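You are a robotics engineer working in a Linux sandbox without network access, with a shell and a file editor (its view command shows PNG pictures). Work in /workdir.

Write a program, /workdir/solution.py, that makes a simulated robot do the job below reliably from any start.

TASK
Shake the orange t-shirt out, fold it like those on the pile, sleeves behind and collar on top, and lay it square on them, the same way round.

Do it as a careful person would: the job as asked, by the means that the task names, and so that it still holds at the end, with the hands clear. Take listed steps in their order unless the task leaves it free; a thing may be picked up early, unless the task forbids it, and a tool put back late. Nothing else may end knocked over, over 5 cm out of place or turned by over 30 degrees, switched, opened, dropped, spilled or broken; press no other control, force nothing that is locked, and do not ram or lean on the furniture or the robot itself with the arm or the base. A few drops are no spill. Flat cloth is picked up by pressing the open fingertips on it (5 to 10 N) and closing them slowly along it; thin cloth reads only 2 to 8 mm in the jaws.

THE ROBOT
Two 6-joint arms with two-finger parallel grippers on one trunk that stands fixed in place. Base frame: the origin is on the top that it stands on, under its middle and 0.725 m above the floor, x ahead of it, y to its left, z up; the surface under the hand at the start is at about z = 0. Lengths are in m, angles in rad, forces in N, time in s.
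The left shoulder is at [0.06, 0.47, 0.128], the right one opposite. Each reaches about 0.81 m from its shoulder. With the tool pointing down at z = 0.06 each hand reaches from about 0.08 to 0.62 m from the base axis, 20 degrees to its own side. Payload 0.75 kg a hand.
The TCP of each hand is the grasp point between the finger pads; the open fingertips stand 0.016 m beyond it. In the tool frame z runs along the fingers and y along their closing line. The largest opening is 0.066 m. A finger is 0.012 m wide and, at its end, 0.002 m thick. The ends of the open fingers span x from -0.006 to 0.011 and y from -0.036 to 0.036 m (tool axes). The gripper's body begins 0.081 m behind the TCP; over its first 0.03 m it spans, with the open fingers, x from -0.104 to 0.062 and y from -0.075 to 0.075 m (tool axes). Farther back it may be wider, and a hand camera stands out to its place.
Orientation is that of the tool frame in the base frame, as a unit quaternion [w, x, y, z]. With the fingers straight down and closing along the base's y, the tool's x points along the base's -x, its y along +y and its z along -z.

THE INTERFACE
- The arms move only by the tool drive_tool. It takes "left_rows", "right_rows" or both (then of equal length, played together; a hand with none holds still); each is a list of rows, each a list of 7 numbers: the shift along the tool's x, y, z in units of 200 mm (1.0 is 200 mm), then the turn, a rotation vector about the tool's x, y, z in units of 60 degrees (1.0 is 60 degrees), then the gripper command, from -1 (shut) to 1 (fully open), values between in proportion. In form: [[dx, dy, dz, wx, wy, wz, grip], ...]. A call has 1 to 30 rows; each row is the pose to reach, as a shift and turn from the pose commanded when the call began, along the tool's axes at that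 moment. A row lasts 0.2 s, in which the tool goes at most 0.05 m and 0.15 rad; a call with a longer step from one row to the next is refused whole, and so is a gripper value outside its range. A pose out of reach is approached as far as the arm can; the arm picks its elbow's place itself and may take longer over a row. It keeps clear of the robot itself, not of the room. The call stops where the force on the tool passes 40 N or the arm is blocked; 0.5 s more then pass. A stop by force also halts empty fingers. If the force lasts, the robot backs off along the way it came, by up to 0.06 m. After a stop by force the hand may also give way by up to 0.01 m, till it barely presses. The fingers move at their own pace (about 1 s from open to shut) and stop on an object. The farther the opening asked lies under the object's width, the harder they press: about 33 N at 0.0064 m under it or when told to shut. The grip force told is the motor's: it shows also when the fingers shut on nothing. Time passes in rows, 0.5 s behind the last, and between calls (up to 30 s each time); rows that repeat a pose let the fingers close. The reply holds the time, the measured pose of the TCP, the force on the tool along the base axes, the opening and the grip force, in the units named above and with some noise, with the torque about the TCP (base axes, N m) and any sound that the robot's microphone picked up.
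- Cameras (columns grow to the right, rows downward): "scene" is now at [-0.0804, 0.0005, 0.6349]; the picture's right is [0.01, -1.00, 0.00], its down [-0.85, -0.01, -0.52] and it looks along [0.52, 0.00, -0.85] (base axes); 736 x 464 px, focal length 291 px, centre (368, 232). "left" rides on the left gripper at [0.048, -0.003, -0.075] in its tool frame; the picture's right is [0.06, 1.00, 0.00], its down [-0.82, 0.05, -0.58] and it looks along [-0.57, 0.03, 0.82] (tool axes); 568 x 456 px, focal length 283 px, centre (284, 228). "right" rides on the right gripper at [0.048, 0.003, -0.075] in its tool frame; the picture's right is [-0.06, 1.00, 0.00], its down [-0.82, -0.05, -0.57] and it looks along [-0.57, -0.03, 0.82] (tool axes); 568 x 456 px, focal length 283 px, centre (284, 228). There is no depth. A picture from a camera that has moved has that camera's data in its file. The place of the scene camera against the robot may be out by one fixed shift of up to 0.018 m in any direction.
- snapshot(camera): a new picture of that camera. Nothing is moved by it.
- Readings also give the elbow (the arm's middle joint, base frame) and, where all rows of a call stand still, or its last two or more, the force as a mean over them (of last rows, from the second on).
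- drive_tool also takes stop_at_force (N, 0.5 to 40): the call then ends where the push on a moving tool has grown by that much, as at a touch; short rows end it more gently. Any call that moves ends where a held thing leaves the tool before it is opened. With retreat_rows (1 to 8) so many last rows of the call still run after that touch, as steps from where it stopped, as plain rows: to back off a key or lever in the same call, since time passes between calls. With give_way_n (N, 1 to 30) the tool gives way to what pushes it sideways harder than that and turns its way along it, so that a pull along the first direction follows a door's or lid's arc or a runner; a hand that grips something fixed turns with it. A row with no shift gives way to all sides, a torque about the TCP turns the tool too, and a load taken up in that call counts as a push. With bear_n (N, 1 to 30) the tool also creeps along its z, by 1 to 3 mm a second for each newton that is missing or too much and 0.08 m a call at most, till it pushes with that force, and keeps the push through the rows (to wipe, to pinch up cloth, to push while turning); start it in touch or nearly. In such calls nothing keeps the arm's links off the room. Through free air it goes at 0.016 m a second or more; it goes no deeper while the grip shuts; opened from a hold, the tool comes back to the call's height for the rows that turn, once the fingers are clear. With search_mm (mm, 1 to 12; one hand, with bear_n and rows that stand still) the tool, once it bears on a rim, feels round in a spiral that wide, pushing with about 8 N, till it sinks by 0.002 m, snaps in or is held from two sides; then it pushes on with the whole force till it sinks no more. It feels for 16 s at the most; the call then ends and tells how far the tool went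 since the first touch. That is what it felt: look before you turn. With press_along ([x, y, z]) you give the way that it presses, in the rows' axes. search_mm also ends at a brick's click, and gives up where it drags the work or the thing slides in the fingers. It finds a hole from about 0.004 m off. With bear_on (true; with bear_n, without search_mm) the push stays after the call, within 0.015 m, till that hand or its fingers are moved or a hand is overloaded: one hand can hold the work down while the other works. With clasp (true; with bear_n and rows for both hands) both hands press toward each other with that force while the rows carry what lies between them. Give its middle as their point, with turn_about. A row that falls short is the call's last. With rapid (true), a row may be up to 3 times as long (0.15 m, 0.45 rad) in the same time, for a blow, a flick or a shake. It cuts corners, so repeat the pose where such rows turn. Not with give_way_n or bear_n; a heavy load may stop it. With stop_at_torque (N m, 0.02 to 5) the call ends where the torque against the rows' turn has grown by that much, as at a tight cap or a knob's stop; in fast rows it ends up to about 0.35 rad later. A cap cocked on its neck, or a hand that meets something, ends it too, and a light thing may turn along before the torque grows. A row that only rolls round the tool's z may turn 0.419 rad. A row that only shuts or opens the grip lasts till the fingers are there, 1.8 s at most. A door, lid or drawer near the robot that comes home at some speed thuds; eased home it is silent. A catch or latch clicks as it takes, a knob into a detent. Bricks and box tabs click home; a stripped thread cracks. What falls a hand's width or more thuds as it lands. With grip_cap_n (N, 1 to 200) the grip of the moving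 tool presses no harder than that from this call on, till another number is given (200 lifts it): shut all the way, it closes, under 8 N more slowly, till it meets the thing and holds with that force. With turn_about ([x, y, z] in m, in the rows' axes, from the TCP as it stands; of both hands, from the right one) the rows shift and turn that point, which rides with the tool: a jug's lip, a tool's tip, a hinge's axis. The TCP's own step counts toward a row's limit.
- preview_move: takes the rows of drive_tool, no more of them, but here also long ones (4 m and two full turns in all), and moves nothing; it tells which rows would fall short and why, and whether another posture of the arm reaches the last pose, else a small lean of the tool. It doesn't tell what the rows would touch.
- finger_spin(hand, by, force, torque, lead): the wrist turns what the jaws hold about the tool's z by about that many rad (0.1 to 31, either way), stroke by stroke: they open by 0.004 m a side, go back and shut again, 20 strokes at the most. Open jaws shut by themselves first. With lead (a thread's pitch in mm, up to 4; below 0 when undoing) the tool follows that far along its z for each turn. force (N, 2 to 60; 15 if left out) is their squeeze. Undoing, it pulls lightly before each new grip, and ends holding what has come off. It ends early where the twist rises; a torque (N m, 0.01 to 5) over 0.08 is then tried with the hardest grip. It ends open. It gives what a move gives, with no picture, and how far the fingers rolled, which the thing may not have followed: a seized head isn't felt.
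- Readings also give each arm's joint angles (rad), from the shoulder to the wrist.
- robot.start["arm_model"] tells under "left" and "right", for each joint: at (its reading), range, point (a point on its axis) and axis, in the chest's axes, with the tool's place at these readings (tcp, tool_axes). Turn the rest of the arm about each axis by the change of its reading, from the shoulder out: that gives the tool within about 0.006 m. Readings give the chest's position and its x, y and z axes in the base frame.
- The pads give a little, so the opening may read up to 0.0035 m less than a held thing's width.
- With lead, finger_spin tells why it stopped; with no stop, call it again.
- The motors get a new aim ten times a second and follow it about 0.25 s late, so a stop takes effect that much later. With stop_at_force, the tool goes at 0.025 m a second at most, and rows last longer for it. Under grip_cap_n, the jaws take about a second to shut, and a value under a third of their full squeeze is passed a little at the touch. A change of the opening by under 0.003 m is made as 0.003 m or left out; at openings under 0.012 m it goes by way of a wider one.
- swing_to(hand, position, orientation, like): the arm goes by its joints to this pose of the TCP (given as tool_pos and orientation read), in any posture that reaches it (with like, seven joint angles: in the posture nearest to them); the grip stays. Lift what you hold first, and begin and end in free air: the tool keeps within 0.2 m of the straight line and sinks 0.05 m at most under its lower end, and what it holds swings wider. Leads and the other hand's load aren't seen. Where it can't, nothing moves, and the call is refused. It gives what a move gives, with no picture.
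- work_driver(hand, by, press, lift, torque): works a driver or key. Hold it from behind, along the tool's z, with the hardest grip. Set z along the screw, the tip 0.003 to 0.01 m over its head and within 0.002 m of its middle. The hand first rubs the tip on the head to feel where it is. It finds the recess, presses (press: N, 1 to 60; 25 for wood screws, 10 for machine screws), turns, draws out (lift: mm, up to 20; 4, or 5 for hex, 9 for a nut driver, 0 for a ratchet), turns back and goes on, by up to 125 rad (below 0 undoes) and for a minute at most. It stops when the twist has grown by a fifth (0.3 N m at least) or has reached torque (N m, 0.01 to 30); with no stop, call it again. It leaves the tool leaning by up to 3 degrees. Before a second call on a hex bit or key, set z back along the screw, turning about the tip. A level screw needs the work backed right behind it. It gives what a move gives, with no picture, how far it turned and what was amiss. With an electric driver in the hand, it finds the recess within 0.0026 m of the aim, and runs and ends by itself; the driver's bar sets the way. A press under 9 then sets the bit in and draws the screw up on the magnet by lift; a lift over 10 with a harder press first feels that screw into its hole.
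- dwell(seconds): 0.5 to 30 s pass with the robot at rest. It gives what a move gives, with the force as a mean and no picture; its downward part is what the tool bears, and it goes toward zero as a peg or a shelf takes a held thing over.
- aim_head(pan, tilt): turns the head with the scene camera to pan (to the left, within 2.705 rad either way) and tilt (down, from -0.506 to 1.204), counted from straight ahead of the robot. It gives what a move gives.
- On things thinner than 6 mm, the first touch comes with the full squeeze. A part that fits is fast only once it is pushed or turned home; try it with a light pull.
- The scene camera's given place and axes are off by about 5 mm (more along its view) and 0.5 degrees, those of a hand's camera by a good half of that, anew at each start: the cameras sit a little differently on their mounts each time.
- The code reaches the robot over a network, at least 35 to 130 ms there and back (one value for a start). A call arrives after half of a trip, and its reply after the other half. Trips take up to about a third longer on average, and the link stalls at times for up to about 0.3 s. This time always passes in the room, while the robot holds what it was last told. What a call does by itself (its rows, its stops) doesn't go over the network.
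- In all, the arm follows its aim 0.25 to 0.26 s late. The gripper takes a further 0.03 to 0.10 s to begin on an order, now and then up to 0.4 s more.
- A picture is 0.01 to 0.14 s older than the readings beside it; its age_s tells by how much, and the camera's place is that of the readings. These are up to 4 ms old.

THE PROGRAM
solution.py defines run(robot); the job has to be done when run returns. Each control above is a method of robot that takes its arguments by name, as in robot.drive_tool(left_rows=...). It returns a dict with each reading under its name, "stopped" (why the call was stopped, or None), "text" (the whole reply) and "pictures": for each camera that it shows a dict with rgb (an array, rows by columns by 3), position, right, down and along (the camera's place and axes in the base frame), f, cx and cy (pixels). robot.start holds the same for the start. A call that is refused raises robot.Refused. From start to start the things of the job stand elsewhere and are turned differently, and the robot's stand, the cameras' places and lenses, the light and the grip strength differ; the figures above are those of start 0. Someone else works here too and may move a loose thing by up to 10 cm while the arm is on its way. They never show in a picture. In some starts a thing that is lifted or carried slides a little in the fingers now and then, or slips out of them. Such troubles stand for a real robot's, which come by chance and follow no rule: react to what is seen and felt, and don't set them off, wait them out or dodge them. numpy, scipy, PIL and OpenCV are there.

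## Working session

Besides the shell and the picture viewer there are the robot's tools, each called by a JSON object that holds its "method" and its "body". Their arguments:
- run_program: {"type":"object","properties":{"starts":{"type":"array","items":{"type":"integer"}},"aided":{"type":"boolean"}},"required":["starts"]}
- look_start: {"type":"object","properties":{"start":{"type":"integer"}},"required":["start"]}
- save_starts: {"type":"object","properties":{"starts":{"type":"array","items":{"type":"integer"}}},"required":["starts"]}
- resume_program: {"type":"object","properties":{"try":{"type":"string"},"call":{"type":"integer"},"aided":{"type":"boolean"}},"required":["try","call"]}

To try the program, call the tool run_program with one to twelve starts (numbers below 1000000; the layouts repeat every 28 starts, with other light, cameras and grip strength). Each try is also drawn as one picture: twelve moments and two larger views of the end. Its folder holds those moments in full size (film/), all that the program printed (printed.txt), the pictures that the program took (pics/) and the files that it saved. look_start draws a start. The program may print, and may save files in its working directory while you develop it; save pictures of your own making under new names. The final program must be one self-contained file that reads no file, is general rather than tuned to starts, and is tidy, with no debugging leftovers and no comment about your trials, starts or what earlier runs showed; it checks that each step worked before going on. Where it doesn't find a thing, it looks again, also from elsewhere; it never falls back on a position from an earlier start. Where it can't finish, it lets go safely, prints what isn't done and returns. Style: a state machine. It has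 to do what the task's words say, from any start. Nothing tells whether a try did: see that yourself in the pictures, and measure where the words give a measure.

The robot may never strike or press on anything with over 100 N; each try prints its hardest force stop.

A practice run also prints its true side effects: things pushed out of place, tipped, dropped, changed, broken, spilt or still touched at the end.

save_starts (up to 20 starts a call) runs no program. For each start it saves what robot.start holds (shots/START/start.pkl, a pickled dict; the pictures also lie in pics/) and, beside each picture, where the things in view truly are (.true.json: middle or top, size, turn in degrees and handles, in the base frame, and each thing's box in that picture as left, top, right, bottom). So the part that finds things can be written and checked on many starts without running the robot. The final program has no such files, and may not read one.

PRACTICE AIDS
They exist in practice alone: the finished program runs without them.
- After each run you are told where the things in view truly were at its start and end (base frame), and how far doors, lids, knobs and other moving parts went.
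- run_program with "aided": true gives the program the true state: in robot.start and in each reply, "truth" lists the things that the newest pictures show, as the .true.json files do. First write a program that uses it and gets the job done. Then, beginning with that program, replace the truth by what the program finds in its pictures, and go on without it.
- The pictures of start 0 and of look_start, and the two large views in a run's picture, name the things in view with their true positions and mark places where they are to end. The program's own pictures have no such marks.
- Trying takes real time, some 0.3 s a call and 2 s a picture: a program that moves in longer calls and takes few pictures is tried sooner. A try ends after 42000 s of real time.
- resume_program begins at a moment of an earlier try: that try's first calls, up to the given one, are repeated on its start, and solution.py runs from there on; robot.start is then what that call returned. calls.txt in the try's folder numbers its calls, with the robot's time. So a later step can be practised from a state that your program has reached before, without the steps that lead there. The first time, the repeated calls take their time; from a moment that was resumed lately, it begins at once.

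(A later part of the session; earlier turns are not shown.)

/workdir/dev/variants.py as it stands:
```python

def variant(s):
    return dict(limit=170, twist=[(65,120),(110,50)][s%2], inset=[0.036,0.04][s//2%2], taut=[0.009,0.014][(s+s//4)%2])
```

View /workdir/dev/o.png

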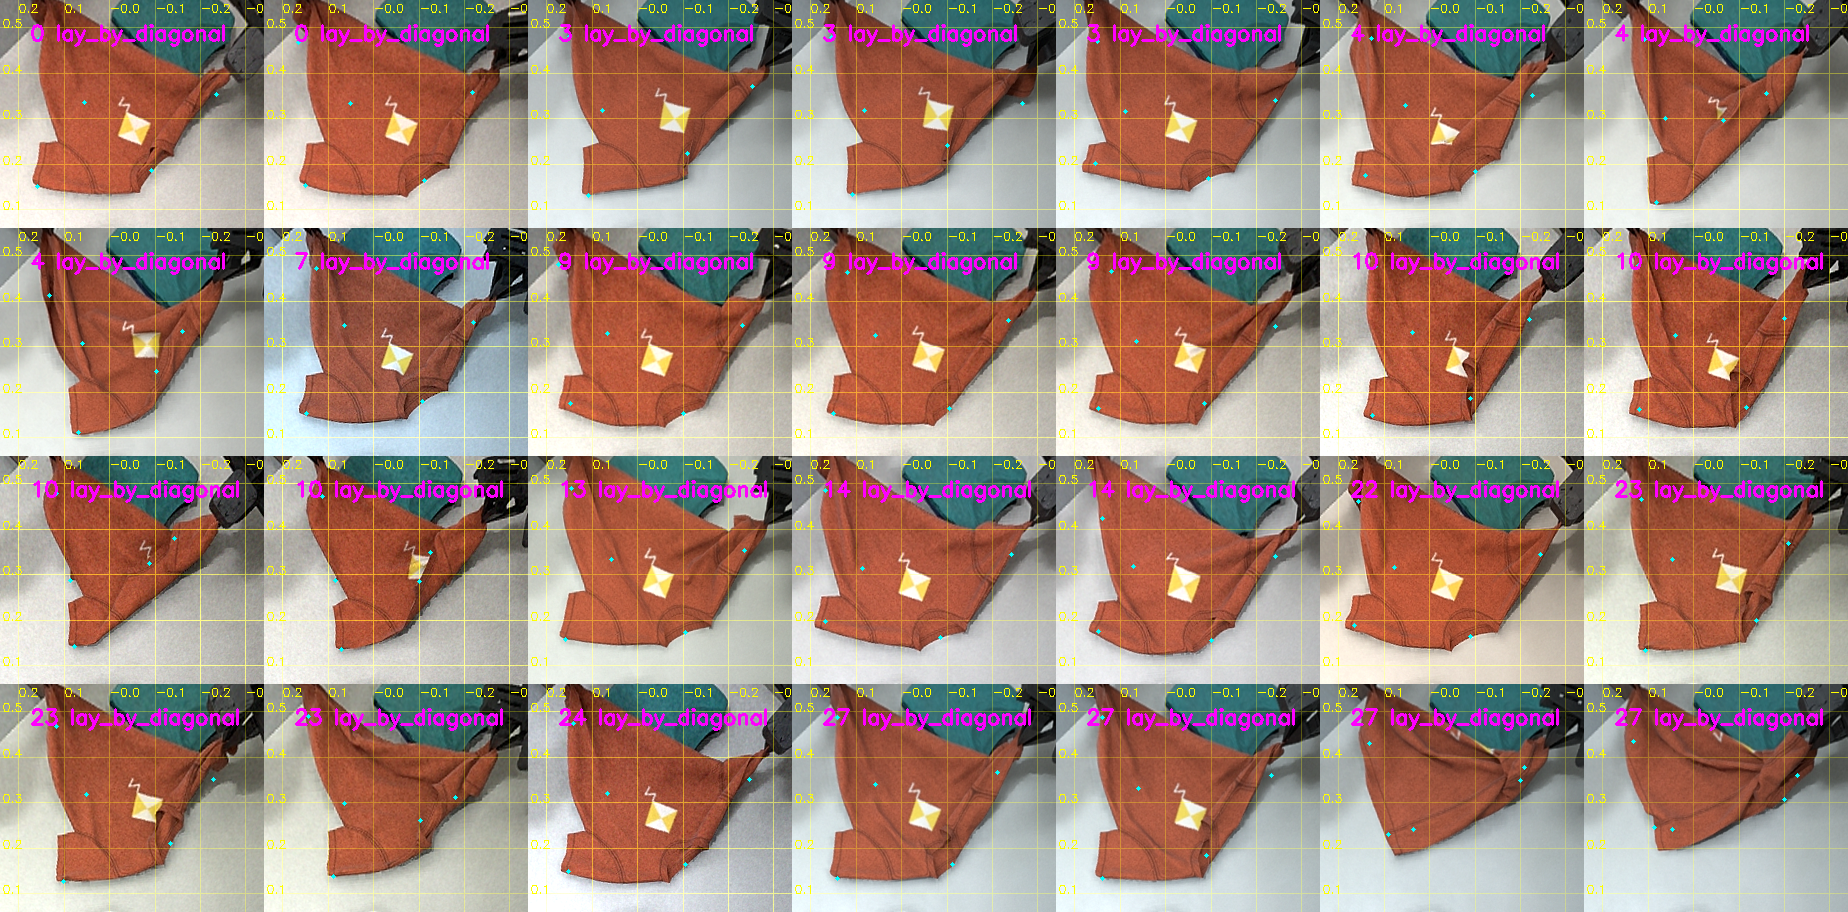

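```bash
cd /workdir/dev; wc -l lib.py see.py fitting.py job.py harness.py variants.py ../solution.py; cat build.sh; ls ../runs | tail -15
```

```text
   341 lib.py
    74 see.py
   102 fitting.py
   463 job.py
    34 harness.py
     3 variants.py
  1021 ../solution.py
  2038 total
cd /workdir/dev; cat lib.py see.py fitting.py harness.py ids.py variants.py job.py > ../solution.py
019_start7
019_start8
019_start9
020_start0
020_start10
020_start13
020_start14
020_start22
020_start23
020_start24
020_start27
020_start3
020_start4
020_start7
020_start9
```

```bash
cd /workdir/dev; cat job.py
```

```text
# ---------------------------------------------------------------- the job

R = math.radians
SHOULDER_HOLD = 0.097   # the holds for the side fold lie this far from the shirt's middle
HEM_HOLD = 0.074
SLEEVE_SPAN = 0.445     # spans between the fingertips that leave the cloth just taut
DIAGONAL_SPAN = 0.384
HELD_LENGTH = 0.359
LAY_LINE = R(70)        # bearing of the line between the hands when the collar is laid out
STRIP = Frame(np.array([0.218, -0.018]), R(62))     # where the shirt is folded to a strip; s runs toward the hem
HELD_WIDTHS = (0.168, 0.17)     # of that strip at the hem and at the collar, while the hands still hold it
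STRIP_HEIGHTS = (0.004, 0.012)  # heights between which the cloth's outline lies
PACKET_HEIGHTS = (0.046, 0.066)
ALIKE = (0.0, -math.pi)         # the twist that has both hands face the same way, so that they fit close together
PINCH_LEANS = (0.68, -0.03)     # how far the left and the right hand then lean toward the other
DRAPE_LEANS = (0.75, -0.05)
PARKED = {h: pose_for(h, [0.2, SIDE[h] * 0.4, 0.24]) for h in HANDS}
HEAD_AIMS = ((0.1, 1.08), (-0.4, 0.95), (0.7, 0.95))
MOST_REPEATS = 2
MOST_TROUBLES = 6


def far_tip(points, way, radius):
    """A spot just inside the cloth's farthest corner along a way."""
    if not len(points):
        raise Trouble('the shirt is not in view')
    tip = points[np.argmax(points @ way)]
    return points[np.linalg.norm(points - tip, axis=1) < radius].mean(0)


def pinch_pose(hand, xy, heading=None):
    return pose_for(hand, at(xy, TIP + 0.009), heading, level=True)


def abreast(frame, span, s, z, inward, lean=0.0):
    """Both hands side by side across a frame, their jaws closing along it."""
    return stretched(frame.xy(0, s), frame.yaw + math.pi / 2, span, z, inward, lean * direction(frame.yaw), ALIKE)


def match_shoulder(shape):
    return shape.match(SHOULDER_LINE, LAY_LINE + R(142), R(27), near=(0.165, -0.07), within=0.08)


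def neck_offset(shape, frame, s):
    """How far to the right of a frame's middle line the neck lies, at the end that is near s."""
    neck = shape.match(NECK_LINE, frame.yaw + math.pi, R(15), near=frame.xy(0, s), within=0.05)
    return frame.local(neck.frame.origin)[0]


def expect(holds, otherwise):
    if not holds:
        raise Trouble(otherwise)


class Job:
    """The state machine: each state does one step, checks it and returns the next state."""

    def __init__(self, robot):
        self.robot = robot
        self.arms = Arms(robot)
        self.camera_shift = None
        self.pile = None
        self.holder = 'left'        # the hand that the shirt hangs from first
        self.first_hang = 0.42
        self.front_up = True
        self.turn_heights = None    # of the hem and the shoulder where the side fold turns back
        self.span = None            # between the holds on the strip
        self.aim = None             # the frame that the shirt is drawn along on the pile
        self.repeats = 0
        self.troubles = 0

    def step(self, state):
        """Runs one state and gives the next."""
        log('STATE', state.__name__)  #dev
        try:
            following = state()
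        except (Trouble, self.robot.Refused) as trouble:
            print(f'{state.__name__}: {trouble}')
            log('TROUBLE', trouble); self.peek('trouble')  #dev
            self.troubles += 1
            if state == self.give_up:
                return None
            following = self.recover if self.may_start_over(-1) else self.give_up
        self.repeats = self.repeats + 1 if following == state else 0
        return following

    def may_start_over(self, spare=0):
        if self.arms.reading['clock'] > V['limit']: return False  #dev
        return self.troubles + spare < MOST_TROUBLES

    def again(self, state, why):
        """The same step once more, with the holds as they are."""
        expect(self.repeats < MOST_REPEATS, why)
        print(f'{state.__name__}: {why}; once more')
        log('AGAIN', why)  #dev
        return state

    # ---- looking

    def look(self):
        picture = self.robot.snapshot(camera='scene')['pictures']['scene']
        if self.camera_shift is None:
            self.camera_shift = camera_error(picture)
            log('CAM', self.camera_shift)  #dev
        return View(dict(picture, position=picture['position'] + self.camera_shift))

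    def aim_head(self, pan, tilt):
        self.robot.aim_head(pan=pan, tilt=tilt)

    def search(self, find, what):
        """Looks for a thing; where it does not show, again with the hands out of the way and to either side."""
        found = find(self.look())
        if found is None:
            self.arms.move(speed=0.4, **PARKED)
            for aim in HEAD_AIMS:
                if found is None:
                    self.aim_head(*aim)
                    found = find(self.look())
            self.aim_head(*HEAD_AIMS[0])
        expect(found is not None, f'{what} is not to be seen within reach')
        return found

    def pile_gap(self, xy):
        beyond = abs(self.pile.frame.local(xy)) - (self.pile.width / 2, self.pile.length / 2)
        return np.linalg.norm(np.maximum(beyond, 0), axis=-1)

    def find_middle(self, view):
        """A spot well inside the cloth and near its middle, off the pile if there is one."""
        shape = Silhouette(view, [0.04])
        points = shape.points[shape.depth(shape.points) > 0.025]
        points = points[(abs(np.linalg.norm(points, axis=1) - 0.35) < 0.25) & (self.pile.frame.local(points)[:, 0] < 0.07)]
        if not len(points):
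            return None
        on_pile = self.pile_gap(points) < 0.04
        return points[np.argmin(np.linalg.norm(points - shape.points.mean(0), axis=1) + on_pile)]

    def measure_packet(self):
        """The shirt on the pile: its edges and its neck in the pile's frame, and what is wrong with it."""
        view, pile = self.look(), self.pile
        shape = Silhouette(view, PACKET_HEIGHTS)
        expect(len(shape.points), 'the shirt is not in view')
        edges = np.percentile(pile.frame.local(shape.points), [0.1, 99.9], axis=0)
        neck = neck_offset(shape, pile.frame, -pile.length / 2)
        log('PACKET', edges.T.ravel(), 'w', edges[1, 0] - edges[0, 0], 'neck', neck, 'pile', pile.width, pile.length)  #dev
        return Packet(*edges.T.ravel(), neck, view.shows_print(pile.frame, (-0.04, 0.08), 0.065))

    # ---- handling

    def sighted(self, hand, pose, shape):
        """The pose corrected by what the hand's own camera shows of the shirt's outline from just above it."""
        self.arms.move(speed=0.2, **{hand: [pose.moved(at(-0.01 * direction(pose.heading), 0.035))] * 2})
        picture = self.robot.snapshot(camera=hand)['pictures'][hand]
        return pose.moved(-at(hand_error(picture, self.arms.measured(hand).tips(), shape), 0.0))

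    def take(self, poses, opening=0.04, shape=None):
        """Pinches the cloth up at these poses, exactly if its shape is given, and makes sure that each hand holds it."""
        arms = self.arms
        expect(all(self.pile_gap(q.p) > 0.022 for q in poses.values()), 'the spot to pinch is too near the pile')
        arms.move(speed=0.45, opening=dict.fromkeys(poses, opening),
                  **{h: [arms.raised(h, 0.07 * (arms.pose[h].p[2] < 0.09)), q.moved(0.06 * UP)] for h, q in poses.items()})
        if shape:
            poses = {h: self.sighted(h, q, shape) for h, q in poses.items()}
        if len(poses) == 2: arms.move(speed=0.2, **{h: [q.moved(0.025 * UP)] * 2 for h, q in poses.items()}); [self.robot.snapshot(camera=h) for h in HANDS]  #dev
        arms.move(speed=0.2, **poses)
        arms.pinch(list(poses), 6.0)
        for hand, pose in poses.items():
            log('PINCH', hand, pose.p, arms.measured(hand).p, arms.width(hand))  #dev
            for _ in range(2):
                if not arms.holds(hand):
                    pose = pose.moved(at(0.01 * unit(arms.pose[OTHER[hand]].p - pose.p), 0.0))
                    arms.move(speed=0.2, opening={hand: opening + 0.008}, **{hand: [pose.moved(0.02 * UP)] * 5 + [pose]})
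                    arms.pinch([hand], 8.0)
                    log('PINCH again', hand, pose.p, arms.measured(hand).p, arms.width(hand))  #dev
        self.expect_hold(*poses)

    def expect_hold(self, *hands):
        for hand in hands:
            expect(self.arms.holds(hand), f'the {hand} hand holds nothing')

    def let_go(self, *hands, opening=0.04, shift=(0.0, 0.0), to=PARKED):
        arms = self.arms
        arms.move(speed=0.4, opening=dict.fromkeys(hands, opening), jaws_first=True,
                  **{h: [arms.raised(h, 0.012, shift), arms.raised(h, 0.1 * (arms.pose[h].p[2] < 0.2), shift), to[h]]
                     for h in hands})

    def shake_out(self, poses, times):
        """Lifts the shirt to these poses and shakes it."""
        rise = 0.11 * min(self.arms.pose[h].p[2] < 0.2 for h in poses)
        self.arms.move(speed=0.4, **through({h: self.arms.raised(h, rise) for h in poses}, poses))
        self.arms.shake(list(poses), -0.1 * UP, times)
        self.expect_hold(*poses)

    def over_pile(self, s, z, lean=0.0):
        return abreast(self.aim, self.span, s, z, DRAPE_LEANS, lean)

    # ---- states

    def survey(self):
        self.aim_head(*HEAD_AIMS[0])
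        self.pile = self.search(find_pile, 'the pile')
        log('PILE', self.pile.frame.origin, math.degrees(self.pile.frame.yaw))  #dev
        return self.pick_up

    def pick_up(self):
        """Takes the shirt by its middle, however it lies."""
        arms = self.arms
        middle = self.search(self.find_middle, 'the shirt')
        hand = self.holder = 'left' if middle[1] > 0.4 * middle[0] - 0.2 else 'right'
        height = 0.058 if self.pile_gap(middle) > 0.02 else PILE_HEIGHT + 0.026
        arms.move(speed=0.55, opening={hand: 0.042}, **{**PARKED, hand: pose_for(hand, at(middle, height + 0.072))})
        arms.move(**{hand: pose_for(hand, at(middle, height))})
        arms.set_jaws(0.0, hand)
        if not arms.holds(hand):
            self.take({hand: pinch_pose(hand, middle)})
        self.first_hang = 0.42
        return self.find_tips

    def find_tips(self):
        """Twice lets the shirt hang, lays it out in a line and takes its far end with the free hand."""
        arms = self.arms
        for hand, height in ((self.holder, self.first_hang), (OTHER[self.holder], 0.58)):
            free, side = OTHER[hand], SIDE[hand]
            low = {h: arms.pose[h].p[2] < 0.15 for h in HANDS}
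            aside = (0.0, -0.08 * side * (abs(arms.pose[free].p[1]) < 0.35))
            arms.move(speed=0.45, opening={free: 0.04}, jaws_first=True,
                      **{hand: [arms.raised(hand, 0.12 * low[hand]), pose_for(hand, [0.21, -side * 0.04, height])],
                         free: [arms.raised(free, 0.1 * low[free], aside), PARKED[free]]})
            arms.shake([hand], -0.12 * UP, 2)
            length = self.look().hanging_length(arms.measured(hand).p)
            log('LENGTH', length)  #dev
            if length == 0:
                arms.set_jaws(0.04, hand)
            self.expect_hold(hand)
            arms.move(speed=0.3, **{hand: [pose_for(hand, [0.21, -side * 0.06, min(height, length + 0.03)]),
                                           pose_for(hand, [0.21, side * 0.27, np.clip(length - 0.22, 0.06, height - 0.245)])]})
            self.expect_hold(hand)
            self.take({free: pinch_pose(free, far_tip(self.look().cloth_points(), [0, -side], 0.03))})
        return self.spread

    def spread(self):
        """Shakes the shirt out between its two tips and lays it down to see what they are."""
        self.arms.move(speed=0.4, **stretched([0.3, 0.085], R(90), 0.44, 0.39, 0.6))
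        self.arms.shake(HANDS, -0.12 * UP, 2)
        self.peek('hang2')  #dev
        self.expect_hold(*HANDS)
        self.arms.move(speed=0.3, **through(stretched([0.42, 0.125], R(95), 0.434, 0.327, 0.6),
                                            stretched([0.16, 0.085], R(91), 0.41, 0.115, 0.4),
                                            stretched([0.145, 0.085], R(89), 0.42, 0.025, 0.3)))
        self.expect_hold(*HANDS)
        out, across = (self.look().cloth_points() - (0.145, 0.085)).T
        left, right = (np.max(out[abs(across - k) < 0.02], initial=0.0) for k in (0.105, -0.105))
        log('SPREAD', left, right)  #dev
        if min(left, right) > 0.235:
            return self.lay_by_sleeves
        return self.take_sleeve if left > right else self.take_collar

    def take_sleeve(self):
        """The right hand has a sleeve and the left the hem: the left changes to the other sleeve."""
        self.let_go('left', opening=0.035)
        cuff = far_tip(self.look().cloth_points(), direction(R(28)), 0.045)
        self.take({'left': pinch_pose('left', cuff, R(-75))})
        return self.lay_by_sleeves

    def take_collar(self):
        """The left hand has the sleeve: a new hold at the collar brings the tips the other way round."""
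        self.let_go(*HANDS, opening=0.035)
        collar = Silhouette(self.look()).edge([0.145, 0.11], [1.0, 0.0]) - (0.03, 0.0)
        self.holder, self.first_hang = 'right', 0.46
        self.take({'right': pinch_pose('right', collar)})
        return self.find_tips

    def lay_by_sleeves(self):
        """Shakes the shirt out by its sleeves and draws it toward the robot, so that the hem lies flat."""
        span = min(SLEEVE_SPAN, self.arms.span() + 0.04)

        def line(out, z, inward):
            return stretched((0.41, 0.17) + out * direction(R(10)), R(100), span, z, inward)

        self.shake_out(line(-0.05, 0.41, 0.6), 2)
        self.arms.move(speed=0.3, **through(line(0.02, 0.325, 0.5), line(-0.09, 0.285, 0.4), line(-0.26, 0.165, 0.1)))
        self.expect_hold(*HANDS)
        self.peek('hemheld')  #dev
        return self.take_hem

    def take_hem(self):
        """The left hand changes from its sleeve to the hem, on the line of the first side fold."""
        self.arms.move(speed=0.45, opening={'left': 0.04}, jaws_first=True, left=pose_for('left', [0.14, 0.32, 0.28]))
        shape = Silhouette(self.look())
        corner, quality = shape.match(CORNER_LINE, R(200), R(22), near=(0.31, 0.25), within=0.09)
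        log('HEM', quality, math.degrees(corner.yaw), corner.xy(CORNER_LINE[1]))  #dev
        expect(quality > 0.8, 'no corner of the hem lies flat')
        way = direction(corner.yaw)
        spot = shape.edge(corner.xy(HEM_HOLD, -0.35), -way) + 0.028 * way
        self.take({'left': pinch_pose('left', spot, corner.yaw - 2 * math.pi)}, shape=shape)
        return self.lay_by_diagonal

    def lay_by_diagonal(self):
        """Shakes the shirt out by the hem and the far sleeve and draws it away, so that the collar lies flat."""
        span, twist = min(DIAGONAL_SPAN, self.arms.span()), (R(-45), R(V['twist'][self.repeats]))
        ground = Frame(np.zeros(2), LAY_LINE)

        def line(out, z, inward):
            return stretched(ground.xy(out, 0.09), LAY_LINE, span, z, inward, twist=twist)

        self.shake_out(stretched(ground.xy(0.24, 0.15), LAY_LINE, 0.61 * span, 0.42, (0.3, 0.7), twist=twist, rise=0.71 * span), 3)
        self.shake_out(line(0.24, 0.44, 0.45), 2)
        self.peek('hangA')  #dev
        self.arms.move(speed=0.3, **line(0.085, 0.365, 0.45))
        self.arms.move(speed=0.24, **through(line(0.085, 0.325, 0.4), line(0.17, 0.275, 0.35),
                                             line(0.28, 0.19, 0.3), line(0.4, 0.09, 0.2)))
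        self.expect_hold(*HANDS)
        quality = match_shoulder(Silhouette(self.look())).quality
        log('YOKE', quality)  #dev
        if quality < 0.8 and self.repeats < 1:
            return self.again(self.lay_by_diagonal, 'the collar does not lie flat')
        return self.take_shoulder

    def take_shoulder(self):
        """The right hand changes from its sleeve to the shoulder, on the line of the first side fold."""
        self.let_go('right', to={'right': pose_for('right', [0.22, -0.28, 0.2], R(45))})
        view = self.look()
        shape = Silhouette(view)
        yoke, quality = match_shoulder(shape)
        self.front_up = view.shows_print(yoke, (-0.18, -0.07), 0.01)
        log('SHOULDER', quality, math.degrees(yoke.yaw), yoke.origin, self.front_up)  #dev
        expect(quality > 0.88, 'no shoulder lies flat')
        way = direction(yoke.yaw)
        spot = shape.edge(yoke.xy(SHOULDER_HOLD, -0.12), way) - 0.027 * way
        self.take({'right': pinch_pose('right', spot, yoke.yaw - math.pi - R(3))}, shape=shape)
        self.turn_heights = np.array([0.185, 0.185])
        return self.fold_sides

    def fold_sides(self):
        """Held along one fold line, the shirt is laid there and back, which puts both sides and sleeves under it."""
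        side = 1 if self.front_up else -1
        back = -side * STRIP.axes()[0]
        turn, rise = self.turn_heights.mean(), self.turn_heights[0] - self.turn_heights[1]

        def line(near, z, inward=0.3, lean=0.0, rise=0.0):
            leans = -lean * np.outer((0.35, 0.25), back)
            return stretched(STRIP.origin + near * back, STRIP.yaw, HELD_LENGTH, z, inward, leans, rise=rise)

        self.shake_out(stretched(STRIP.origin + 0.06, STRIP.yaw, HELD_LENGTH, 0.44, 0.45), 3)
        self.arms.move(speed=0.3, **line(0.075, 0.365, 0.4))
        self.arms.move(speed=0.2, **through(line(0.075, 0.335, 0.4), line(0.02, 0.3), line(-0.06, turn + 0.05, rise=0.6 * rise),
                                            line(-0.135, turn, rise=rise)))
        self.arms.move(speed=0.2, **through(line(-0.07, turn - 0.03, lean=0.4), line(-0.02, 0.087, (0.1, 0.3), 0.9),
                                            line(0.025, 0.04, (0.1, 0.3), 1.0), line(0.076, 0.02, (0.1, 0.3), 1.0)))
        self.expect_hold(*HANDS)
        view = self.look()
        if not view.shows_print(STRIP, (-0.15, -0.03), 0.015):
            self.front_up = not self.front_up
            return self.again(self.fold_sides, 'the front is not on top')
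        widths = Silhouette(view, STRIP_HEIGHTS).band(Frame(STRIP.xy(0, 0.02), STRIP.yaw), 0.09).widths
        excess = np.polyval(np.polyfit(np.linspace(-0.07, 0.11, len(widths)), widths, 1), (0.15, -0.15)) - HELD_WIDTHS
        creases = view.creases(STRIP, sorted((0.0, side * 0.08)), (-0.17, 0.0), 0.012)
        log('HELD', widths, excess, 1e4 * creases, self.turn_heights)  #dev
        if self.repeats < MOST_REPEATS and (creases > 2e-4 or any(abs(excess) > (0.012, 0.008))):
            self.turn_heights -= np.clip(0.8 * excess, -0.012, 0.012)
            return self.again(self.fold_sides, 'the sides are not folded evenly')
        self.let_go(*HANDS, opening=0.024, shift=0.018 * back)
        return self.take_strip

    def take_strip(self):
        """Pinches the strip at its middle, through both of the sides that lie under it."""
        view = self.look()
        self.pile = find_pile(view) or self.search(find_pile, 'the pile')
        shape = Silhouette(view, STRIP_HEIGHTS)
        strip = shape.band(STRIP, 0.15)
        neck, creases = neck_offset(shape, strip.frame, -strip.length / 2), view.creases(strip.frame, (-0.08, 0.08), (-0.17, 0.18), 0.012)
        log('STRIP', strip.frame.origin, math.degrees(strip.frame.yaw), *strip[1:], 'neck', neck, 'creases', 1e4 * creases)  #dev
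        expect(0.405 < strip.length < 0.45 and strip.ragged < 0.025 and 0.14 < min(strip.widths), 'the sides are not folded in')
        if self.may_start_over():
            expect(0.155 < min(strip.widths) and max(strip.widths) < 0.192 and strip.ragged < 0.012 and creases < 3.5e-4
                   and abs(neck) < 0.018, 'the sides are not folded neatly')
        spot = Frame(strip.frame.xy(0, 0.007), strip.frame.yaw + R(1))
        span = np.clip(np.median(strip.widths) - 2 * V['inset'], 0.075, 0.11)
        self.take(abreast(spot, span, 0.0, 0.012, PINCH_LEANS), 0.056)
        for _ in range(2):
            missed = [h for h in HANDS if self.arms.width(h) < 0.0048]
            if missed:
                log('THIN', missed)  #dev
                self.arms.move(speed=0.2, opening=dict.fromkeys(HANDS, 0.056), jaws_first=True, **abreast(spot, span, 0.0, 0.04, PINCH_LEANS))
                spot = Frame(spot.xy(-0.006 * sum(SIDE[h] for h in missed), 0), spot.yaw)
                span += 0.012 * len(missed)
                self.take(abreast(spot, span, 0.0, 0.012, PINCH_LEANS), 0.056)
        self.span = span + V['taut']
        self.arms.move(speed=0.24, **abreast(spot, self.span, 0.0, 0.29, PINCH_LEANS))
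        self.expect_hold(*HANDS)
        self.peek('hangP')  #dev
        self.aim = Frame(self.pile.frame.xy(-0.002, -0.003), self.pile.frame.yaw)
        return self.drape

    def drape(self):
        """Draws the two hanging halves over the pile, from its near end to its far one, the collar's half on top."""
        arms, pile = self.arms, self.pile
        across = at(self.aim.axes()[0], 0.0)
        arms.move(speed=0.2, **self.over_pile(-0.145, 0.29))
        lean = -0.2
        for s, z, part in ((-0.135, 0.252, 0.0), (-0.065, 0.185, 0.25), (0.02, 0.112, 0.65), (0.088, 0.058, 1.0)):
            arms.follow(0.16, across, **self.over_pile(s, z, part * lean))
            log('AT', *(np.append(self.aim.local(q.p + TIP * q.rotation().apply(UP)), (q.p + TIP * q.rotation().apply(UP))[2]) for q in map(arms.measured, HANDS)), self.span)  #dev
            if z > 0.25 and not self.repeats: self.peek('ready')  #dev
        self.expect_hold(*HANDS)
        packet = self.measure_packet()
        middle = (packet.left + packet.right) / 2
        folded = packet.front_up and packet.right - packet.left < pile.width + 0.024
        placed = max(-packet.left, packet.right) < pile.width / 2 + 0.021 and abs(packet.neck - middle) < 0.022
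        if folded and not placed and self.repeats < 1:
            arms.move(speed=0.2, **through(self.over_pile(0.05, 0.115, 0.7 * lean), self.over_pile(-0.02, 0.2, 0.3 * lean),
                                           self.over_pile(-0.1, 0.275)))
            self.aim = Frame(self.aim.xy(-np.clip(middle, -0.015, 0.015), 0), self.aim.yaw - np.clip(2 * packet.neck, -0.07, 0.07))
            return self.again(self.drape, 'the shirt does not lie square on the pile')
        if self.may_start_over():
            expect(folded and placed, 'the shirt does not lie neatly on the pile')
        self.let_go(*HANDS, opening=0.03, shift=0.025 * direction(pile.frame.yaw))
        return self.inspect

    def inspect(self):
        """With the hands clear, compares the shirt with the pile under it."""
        packet, pile = self.measure_packet(), self.pile
        self.arms.move(speed=0.5, opening={'left': 0.066}, left=pose_for('left', at(pile.frame.xy(-0.21, 0.03), 0.09), R(-45), lean=0.55 * direction(R(-45)))); self.robot.snapshot(camera='left')  #dev
        sides = (-packet.left - pile.width / 2, packet.right - pile.width / 2)
        ends = (-packet.near - pile.length / 2, packet.far - pile.length / 2)
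        expect(packet.front_up and max(np.abs([*sides, sum(sides), *ends])) < 0.033, 'the shirt does not lie neatly on the pile')
        print('The shirt is shaken out, folded and laid on the pile.')
        return None

    def recover(self):
        """Goes on from whatever hold is left, or picks the shirt up anew."""
        if self.pile is None:
            return self.survey
        holding = [h for h in HANDS if self.arms.holds(h)][:1]
        self.let_go(*(h for h in HANDS if h not in holding))
        if not holding:
            return self.pick_up
        self.holder, self.first_hang = holding[0], 0.58
        return self.find_tips

    def give_up(self):
        """Lays down what is still held and takes the hands away."""
        print('Not done: the shirt does not lie neatly folded on the pile.')
        if self.arms.reading['clock'] > 0: return None  #dev
        for hand in HANDS:
            if self.arms.holds(hand) and not self.arms.holds(OTHER[hand]):
                self.arms.move(speed=0.3, **{OTHER[hand]: PARKED[OTHER[hand]],
                                             hand: [self.arms.raised(hand, 0.1), pose_for(hand, [0.22, SIDE[hand] * 0.05, 0.3]),
                                                    pose_for(hand, [0.22, SIDE[hand] * 0.12, 0.06])]})
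            self.let_go(hand)
        return None

    def peek(self, tag): log('TAG', tag); self.robot.snapshot(camera='scene')  #dev


def run(robot):
    robot = dev_start(robot)  #dev
    job = Job(robot)
    robot.arms = job.arms  #dev
    state = job.survey
    while state:
        state = job.step(state)
```

```bash
cd /workdir/dev; cat lib.py
```

```text
import math
from collections import namedtuple

import cv2
import numpy as np
from scipy.ndimage import binary_fill_holes, map_coordinates
from scipy.optimize import least_squares
from scipy.spatial.transform import Rotation

HANDS = ('left', 'right')
OTHER = {'left': 'right', 'right': 'left'}
SIDE = {'left': 1.0, 'right': -1.0}
SHOULDER = {'left': np.array([0.06, 0.47, 0.128]), 'right': np.array([0.06, -0.47, 0.128])}
WRIST_TO_TCP = 0.2
WRIST_REACH = 0.58
TIP = 0.016
FULL_OPENING = 0.066
PRESS_CREEP = 0.0025    # a soft arm stretches by this much when it presses down
DOWN = Rotation.from_matrix(np.diag([-1.0, 1.0, -1.0]))
UP = np.array([0.0, 0.0, 1.0])


class Trouble(Exception):
    """A step did not work; the state machine lets go and looks again."""


def unit(v):
    return np.asarray(v, float) / max(np.linalg.norm(v), 1e-9)


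def direction(angle):
    return np.array([math.cos(angle), math.sin(angle)])


def bearing(v):
    return math.atan2(v[1], v[0])


def wrap(angle, period=2 * math.pi):
    return (angle + period / 2) % period - period / 2


def at(xy, z):
    return np.array([xy[0], xy[1], z], float)


# ---------------------------------------------------------------- arms

class Pose(namedtuple('Pose', 'p heading lean')):
    """TCP place, heading of the hand (across its closing line) and lean of the fingers."""

    def rotation(self):
        return (Rotation.from_rotvec([self.lean[1], -self.lean[0], 0.0])
                * Rotation.from_euler('z', self.heading) * DOWN)

    def wrist(self):
        return self.p - WRIST_TO_TCP * self.rotation().apply(UP)

    def tips(self):
        return self.p + TIP * self.rotation().apply(UP)

    def moved(self, shift):
        return Pose(self.p + shift, self.heading, self.lean)

    def blend(self, other, t):
        return Pose(*(a + t * (b - a) for a, b in zip(self, other)))

    @staticmethod
    def of(p, rotation, near):
        z = rotation.apply(UP)
        lean = unit(z[:2]) * math.acos(np.clip(-z[2], -1, 1))
        twist = Rotation.from_rotvec([lean[1], -lean[0], 0.0]).inv() * rotation * DOWN.inv()
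        return Pose(np.array(p, float), near + wrap(twist.as_rotvec()[2] - near), lean)


def outward(hand, p):
    return bearing(np.asarray(p)[:2] - SHOULDER[hand][:2])


def nearest_heading(hand, p, line):
    """The heading along a line that asks the least turn of the wrist."""
    return outward(hand, p) + wrap(line - outward(hand, p), math.pi)


def pose_for(hand, p, heading=None, level=False, least=0.0, lean=(0.0, 0.0)):
    """The most upright pose that reaches p; with level, both fingertips are equally high."""
    p = np.asarray(p, float)
    radial = outward(hand, p)
    heading = radial if heading is None else heading
    way = direction(nearest_heading(hand, p, heading) if level else radial)
    leans = lean + np.arange(least, 1.6, 0.02)[:, None] * way
    angles = np.linalg.norm(leans, axis=1, keepdims=True)
    wrists = p - WRIST_TO_TCP * np.hstack([leans * np.sinc(angles / math.pi), -np.cos(angles)])
    spans = np.linalg.norm(wrists - SHOULDER[hand], axis=1)
    return Pose(p, heading, leans[np.argmax(spans <= max(WRIST_REACH, spans.min()))])


def tips_at(hand, point, heading, lean):
    """The pose that puts the fingertips at a point."""
    pose = pose_for(hand, point + TIP * UP, heading, lean=lean)
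    return pose_for(hand, point - TIP * pose.rotation().apply(UP), heading, lean=lean)


def stretched(middle, line, span, z, inward=0.3, lean=(0.0, 0.0), twist=(0.0, 0.0), rise=0.0):
    """Both hands facing each other on a line; its bearing and its rise run from the right hand to the left."""
    way = direction(line)
    headings = np.add((line - math.pi, line), twist)
    return {h: tips_at(h, at(middle, z) + SIDE[h] / 2 * at(span * way, rise), heading, tilt - SIDE[h] * bow * way)
            for h, heading, bow, tilt in zip(HANDS, headings, np.broadcast_to(inward, 2), np.broadcast_to(lean, (2, 2)))}


def through(*steps):
    return {h: [step[h] for step in steps] for h in steps[0]}


# Balls (x, y, z, radius) in the tool frame that together enclose a hand.
HAND_BALLS = np.array([(0, 0, -0.005, 0.02), (0, 0, -0.045, 0.035), (0, 0.043, -0.1, 0.034), (0, -0.043, -0.1, 0.034),
                       (-0.078, 0, -0.12, 0.034), (0.045, 0, -0.08, 0.02), (0, 0, -0.15, 0.04), (0, 0, -0.2, 0.04)])
LINK = 0.303
POST_RADIUS = 0.025


def hull(hand, pose):
    """The centres and radii of balls that enclose a hand and its forearm."""
    reach = pose.wrist() - SHOULDER[hand]
    rise = unit(np.cross(np.cross(reach, UP), reach)) * math.sqrt(max(LINK ** 2 - reach @ reach / 4, 0.0))
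    forearm = np.linspace(SHOULDER[hand] + reach / 2 + rise, pose.wrist(), 6)
    centres = np.vstack([pose.p + pose.rotation().apply(HAND_BALLS[:, :3]), forearm])
    return centres, np.append(HAND_BALLS[:, 3], np.full(len(forearm), 0.04))


def clearance(poses):
    """The least gap between the two arms, and between either and the camera's post."""
    (a, ra), (b, rb) = (hull(h, poses[h]) for h in HANDS)
    between = np.linalg.norm(a[:, None] - b, axis=2) - ra[:, None] - rb
    post = np.linalg.norm(np.vstack([a, b])[:, :2], axis=1) - np.append(ra, rb) - POST_RADIUS
    return min(between.min(), post.min())


def grip_value(opening):
    return float(np.clip(2 * opening / FULL_OPENING - 1, -1, 1))


class Arms:
    """Moves the hands through absolute poses by keeping track of the commanded ones."""

    def __init__(self, robot):
        self.robot = robot
        self.reading = dict(robot.start)
        self.pose = {h: self.measured(h) for h in HANDS}
        self.opening = {h: FULL_OPENING if self.width(h) > 0.03 else 0.0 for h in HANDS}

    def measured(self, hand):
        w, x, y, z = self.reading[hand + '_orientation']
        p = self.reading[hand + '_tool_pos']
        return Pose.of(p, Rotation.from_quat([x, y, z, w]), outward(hand, p))

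    def width(self, hand):
        return self.reading[hand + '_width']

    def holds(self, hand):
        return self.opening[hand] == 0 and 0.001 <= self.width(hand) < 0.03

    def span(self):
        """The distance between the fingertips of the two hands."""
        return np.linalg.norm(self.pose['left'].tips() - self.pose['right'].tips())

    def raised(self, hand, by, shift=(0.0, 0.0)):
        pose = self.pose[hand]
        return pose_for(hand, pose.p + at(shift, by), pose.heading, lean=pose.lean)

    def call(self, rows, **options):
        """One drive_tool call; rows maps a hand to its (pose, opening) list."""
        arguments = {}
        for hand, path in rows.items():
            origin, back = self.pose[hand].p, self.pose[hand].rotation().inv()
            arguments[hand + '_rows'] = [
                [*map(float, back.apply(q.p - origin) / 0.2),
                 *map(float, (back * q.rotation()).as_rotvec() / (math.pi / 3)), grip_value(opening)]
                for q, opening in path]
        reply = self.robot.drive_tool(**arguments, **options)
        self.reading.update(reply)
        for hand, path in rows.items():
            self.pose[hand], self.opening[hand] = path[-1]
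            now = self.measured(hand)
            if reply['stopped']:
                self.pose[hand] = now
            elif 'bear_n' in options:
                self.pose[hand] = Pose(now.p - 0.004 * UP, *self.pose[hand][1:])
            elif np.linalg.norm(now.p - self.pose[hand].p) > 0.025:
                self.pose[hand] = now
        return reply['stopped']

    def move(self, speed=0.24, opening=None, jaws_first=False, **routes):
        """Takes each named hand through its poses; both pass their n-th pose together."""
        routes = {h: list(r) if isinstance(r, list) else [r] for h, r in routes.items()}
        count = max(map(len, routes.values()))
        routes = {h: r + r[-1:] * (count - len(r)) for h, r in routes.items()}
        opening = {h: (opening or {}).get(h, self.opening[h]) for h in routes}
        step = 0.2 * speed
        turn = min(0.42, max(0.14, 3.3 * step))
        rapid = step > 0.049
        if not rapid:
            turn = 0.14
        rows, last = {h: [(self.pose[h], opening[h])] * jaws_first for h in routes}, dict(self.pose)
        for k in range(count):
            n = max(max(np.linalg.norm(r[k].p - last[h].p) / step,
                        (abs(r[k].heading - last[h].heading) + np.linalg.norm(r[k].lean - last[h].lean)) / turn)
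                    for h, r in routes.items())
            n = max(1, math.ceil(n))
            for h, r in routes.items():
                rows[h] += [(last[h].blend(r[k], (i + 1) / n), opening[h]) for i in range(n)]
                last[h] = r[k]
        total = len(next(iter(rows.values())))
        gaps = [clearance({**self.pose, **{h: r[i][0] for h, r in rows.items()}}) for i in range(total)]
        if min(gaps) < min(0.004, clearance(self.pose) - 0.002):
            log('GAPS', np.array(gaps))  #dev
            raise Trouble('no room for the hand')
        for i in range(0, total, 30):
            stop = self.call({h: r[i:i + 30] for h, r in rows.items()}, **({'rapid': True} if rapid else {}))
            if stop:
                raise Trouble(stop)

    def follow(self, speed, slack, **poses):
        """Moves on to these poses, aiming beyond them by what the soft joints trail, except along slack."""
        lags = {h: self.pose[h].p - self.measured(h).p for h in poses}
        common = np.mean(list(lags.values()), axis=0)
        self.move(speed, **{h: q.moved(0.85 * (lags[h] - (lags[h] - common) @ slack * slack)) for h, q in poses.items()})

    def set_jaws(self, opening, *hands):
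        for _ in range(3):
            if not self.call({h: [(self.pose[h], opening)] for h in hands}):
                break

    def shake(self, hands, stroke, times):
        rows = {}
        for h in hands:
            rest = self.pose[h]
            rows[h] = [(q, 0.0) for q in [rest.moved(stroke), rest] * times + [rest]]
        stop = self.call(rows, rapid=True)
        if stop:
            raise Trouble(stop)

    def pinch(self, hands, force=6.0):
        """Presses the open fingertips on the cloth under them and closes them slowly."""
        opening = self.opening[hands[0]]
        down = unit(sum(self.pose[h].rotation().inv().apply(-UP) for h in hands)).tolist()
        openings = [opening] * 4 + list(np.linspace(opening, 0, 5))
        aims = {}
        for hand in hands:
            pose = self.pose[hand]
            lag = (pose.p - self.measured(hand).p)[:2]
            aims[hand] = pose.moved(at(lag - PRESS_CREEP * direction(outward(hand, pose.p)), 0.0))
        if self.call({h: [(aims[h], k) for k in openings] for h in hands}, bear_n=force, press_along=down):
            self.set_jaws(0.0, *hands)


# ---------------------------------------------------------------- pictures

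MAP_STEP = 0.002
MAP_X = (-0.25, 0.8)
MAP_Y = (-0.6, 0.6)


def project(picture, points):
    d = np.asarray(points, float) - picture['position']
    depth = np.maximum(d @ picture['along'], 1e-6)
    return np.stack([picture['cx'] - 0.5 + picture['f'] * (d @ picture['right']) / depth,
                     picture['cy'] - 0.5 + picture['f'] * (d @ picture['down']) / depth], -1)


def sample(image, picture, points):
    uv = np.clip(project(picture, points), -1e4, 1e4).astype(np.float32)
    return cv2.remap(image, uv[..., 0], uv[..., 1], cv2.INTER_LINEAR)


def map_points(z):
    xs, ys = np.arange(*MAP_X, MAP_STEP), np.arange(*MAP_Y, MAP_STEP)
    return np.stack(np.broadcast_arrays(xs[:, None], ys[None, :], z), -1)


def cell_to_xy(rows, columns):
    return np.stack([MAP_X[0] + MAP_STEP * np.asarray(rows), MAP_Y[0] + MAP_STEP * np.asarray(columns)], -1)


class View:
    """A picture with its colours balanced on the table top."""

    def __init__(self, picture):
        self.picture = picture
        rgb = picture['rgb'].astype(np.float32)
        near = sample(rgb, picture, map_points(0.0)[150:330:4, 170:430:4]).reshape(-1, 3)
        grey = near[(near.max(1) < 1.45 * near.min(1))]
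        grey = grey[grey.sum(1) > np.median(grey.sum(1))] if len(grey) > 20 else np.full((1, 3), 140.0)
        self.rgb = rgb / np.median(grey, 0).astype(np.float32)
        r, g, b = cv2.split(cv2.GaussianBlur(self.rgb, (0, 0), 0.6))
        self.orange = (r - g) / (r + g + b + 0.12)
        self.teal = (g - r) / (r + g + b + 0.12)
        self.yellow = (g - b) / (r + g + b + 0.12)
        self.shade = np.log(r + 0.01)

    def patch(self, image, frame, across, along, z):
        """One of this view's images on a level rectangle of a frame."""
        ts = np.stack(np.meshgrid(np.arange(*across, MAP_STEP), np.arange(*along, MAP_STEP)), -1)
        return sample(image, self.picture, np.dstack([frame.xy(ts), np.full(ts.shape[:2], z)]))

    def shows_print(self, frame, along, z):
        """Whether the print of the shirt's front shows near the middle line of a frame."""
        yellow, orange = (self.patch(image, frame, (-0.05, 0.05), along, z) for image in (self.yellow, self.orange))
        return np.sum((yellow > 0.15) & (orange < 0.15) & (orange > -0.03)) * MAP_STEP ** 2 > 1.5e-4

    def creases(self, frame, across, along, z):
        """The area of the sharp dark lines in the cloth on a rectangle."""
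        shade, orange = (self.patch(image, frame, across, along, z) for image in (self.shade, self.orange))
        cloth = cv2.erode((orange > 0.8 * np.median(orange)).astype(np.uint8), np.ones((7, 7), np.uint8))
        shade = np.where(cloth, shade, np.median(shade))
        dark = cv2.GaussianBlur(shade, (0, 0), 6) - cv2.GaussianBlur(shade, (0, 0), 1.2) > 0.12
        return np.sum(dark * cloth) * MAP_STEP ** 2

    def cloth_mask(self, heights):
        """The cells of the map that look orange at each of these heights."""
        mask = np.all([sample(self.orange, self.picture, map_points(z)) > 0.11 for z in heights], axis=0)
        mask = cv2.morphologyEx(mask.astype(np.uint8), cv2.MORPH_OPEN, np.ones((2, 2), np.uint8))
        _, labels, stats, _ = cv2.connectedComponentsWithStats(mask)
        keep = stats[:, cv2.CC_STAT_AREA] > 120
        keep[0] = False
        return keep[labels].astype(np.uint8)

    def cloth_points(self, z=0.004):
        return cell_to_xy(*np.nonzero(self.cloth_mask([z])))

    def hanging_length(self, p):
        """How far the cloth hangs below the point p; 0 if nothing hangs there."""
        zs = np.arange(min(p[2] - 0.06, 0.42), -0.02, -0.005)
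        across = np.arange(-0.08, 0.08, 0.004)
        sheet = np.stack(np.broadcast_arrays(p[0], p[1] + across[None, :], zs[:, None]), -1)
        filled = (sample(self.orange, self.picture, sheet) > 0.11).any(1)
        if not filled[:8].any():
            return 0.0
        gaps = np.nonzero(~filled & (np.arange(len(zs)) > np.argmax(filled)))[0]
        return p[2] - (zs[gaps[0]] if len(gaps) else 0.0)
```

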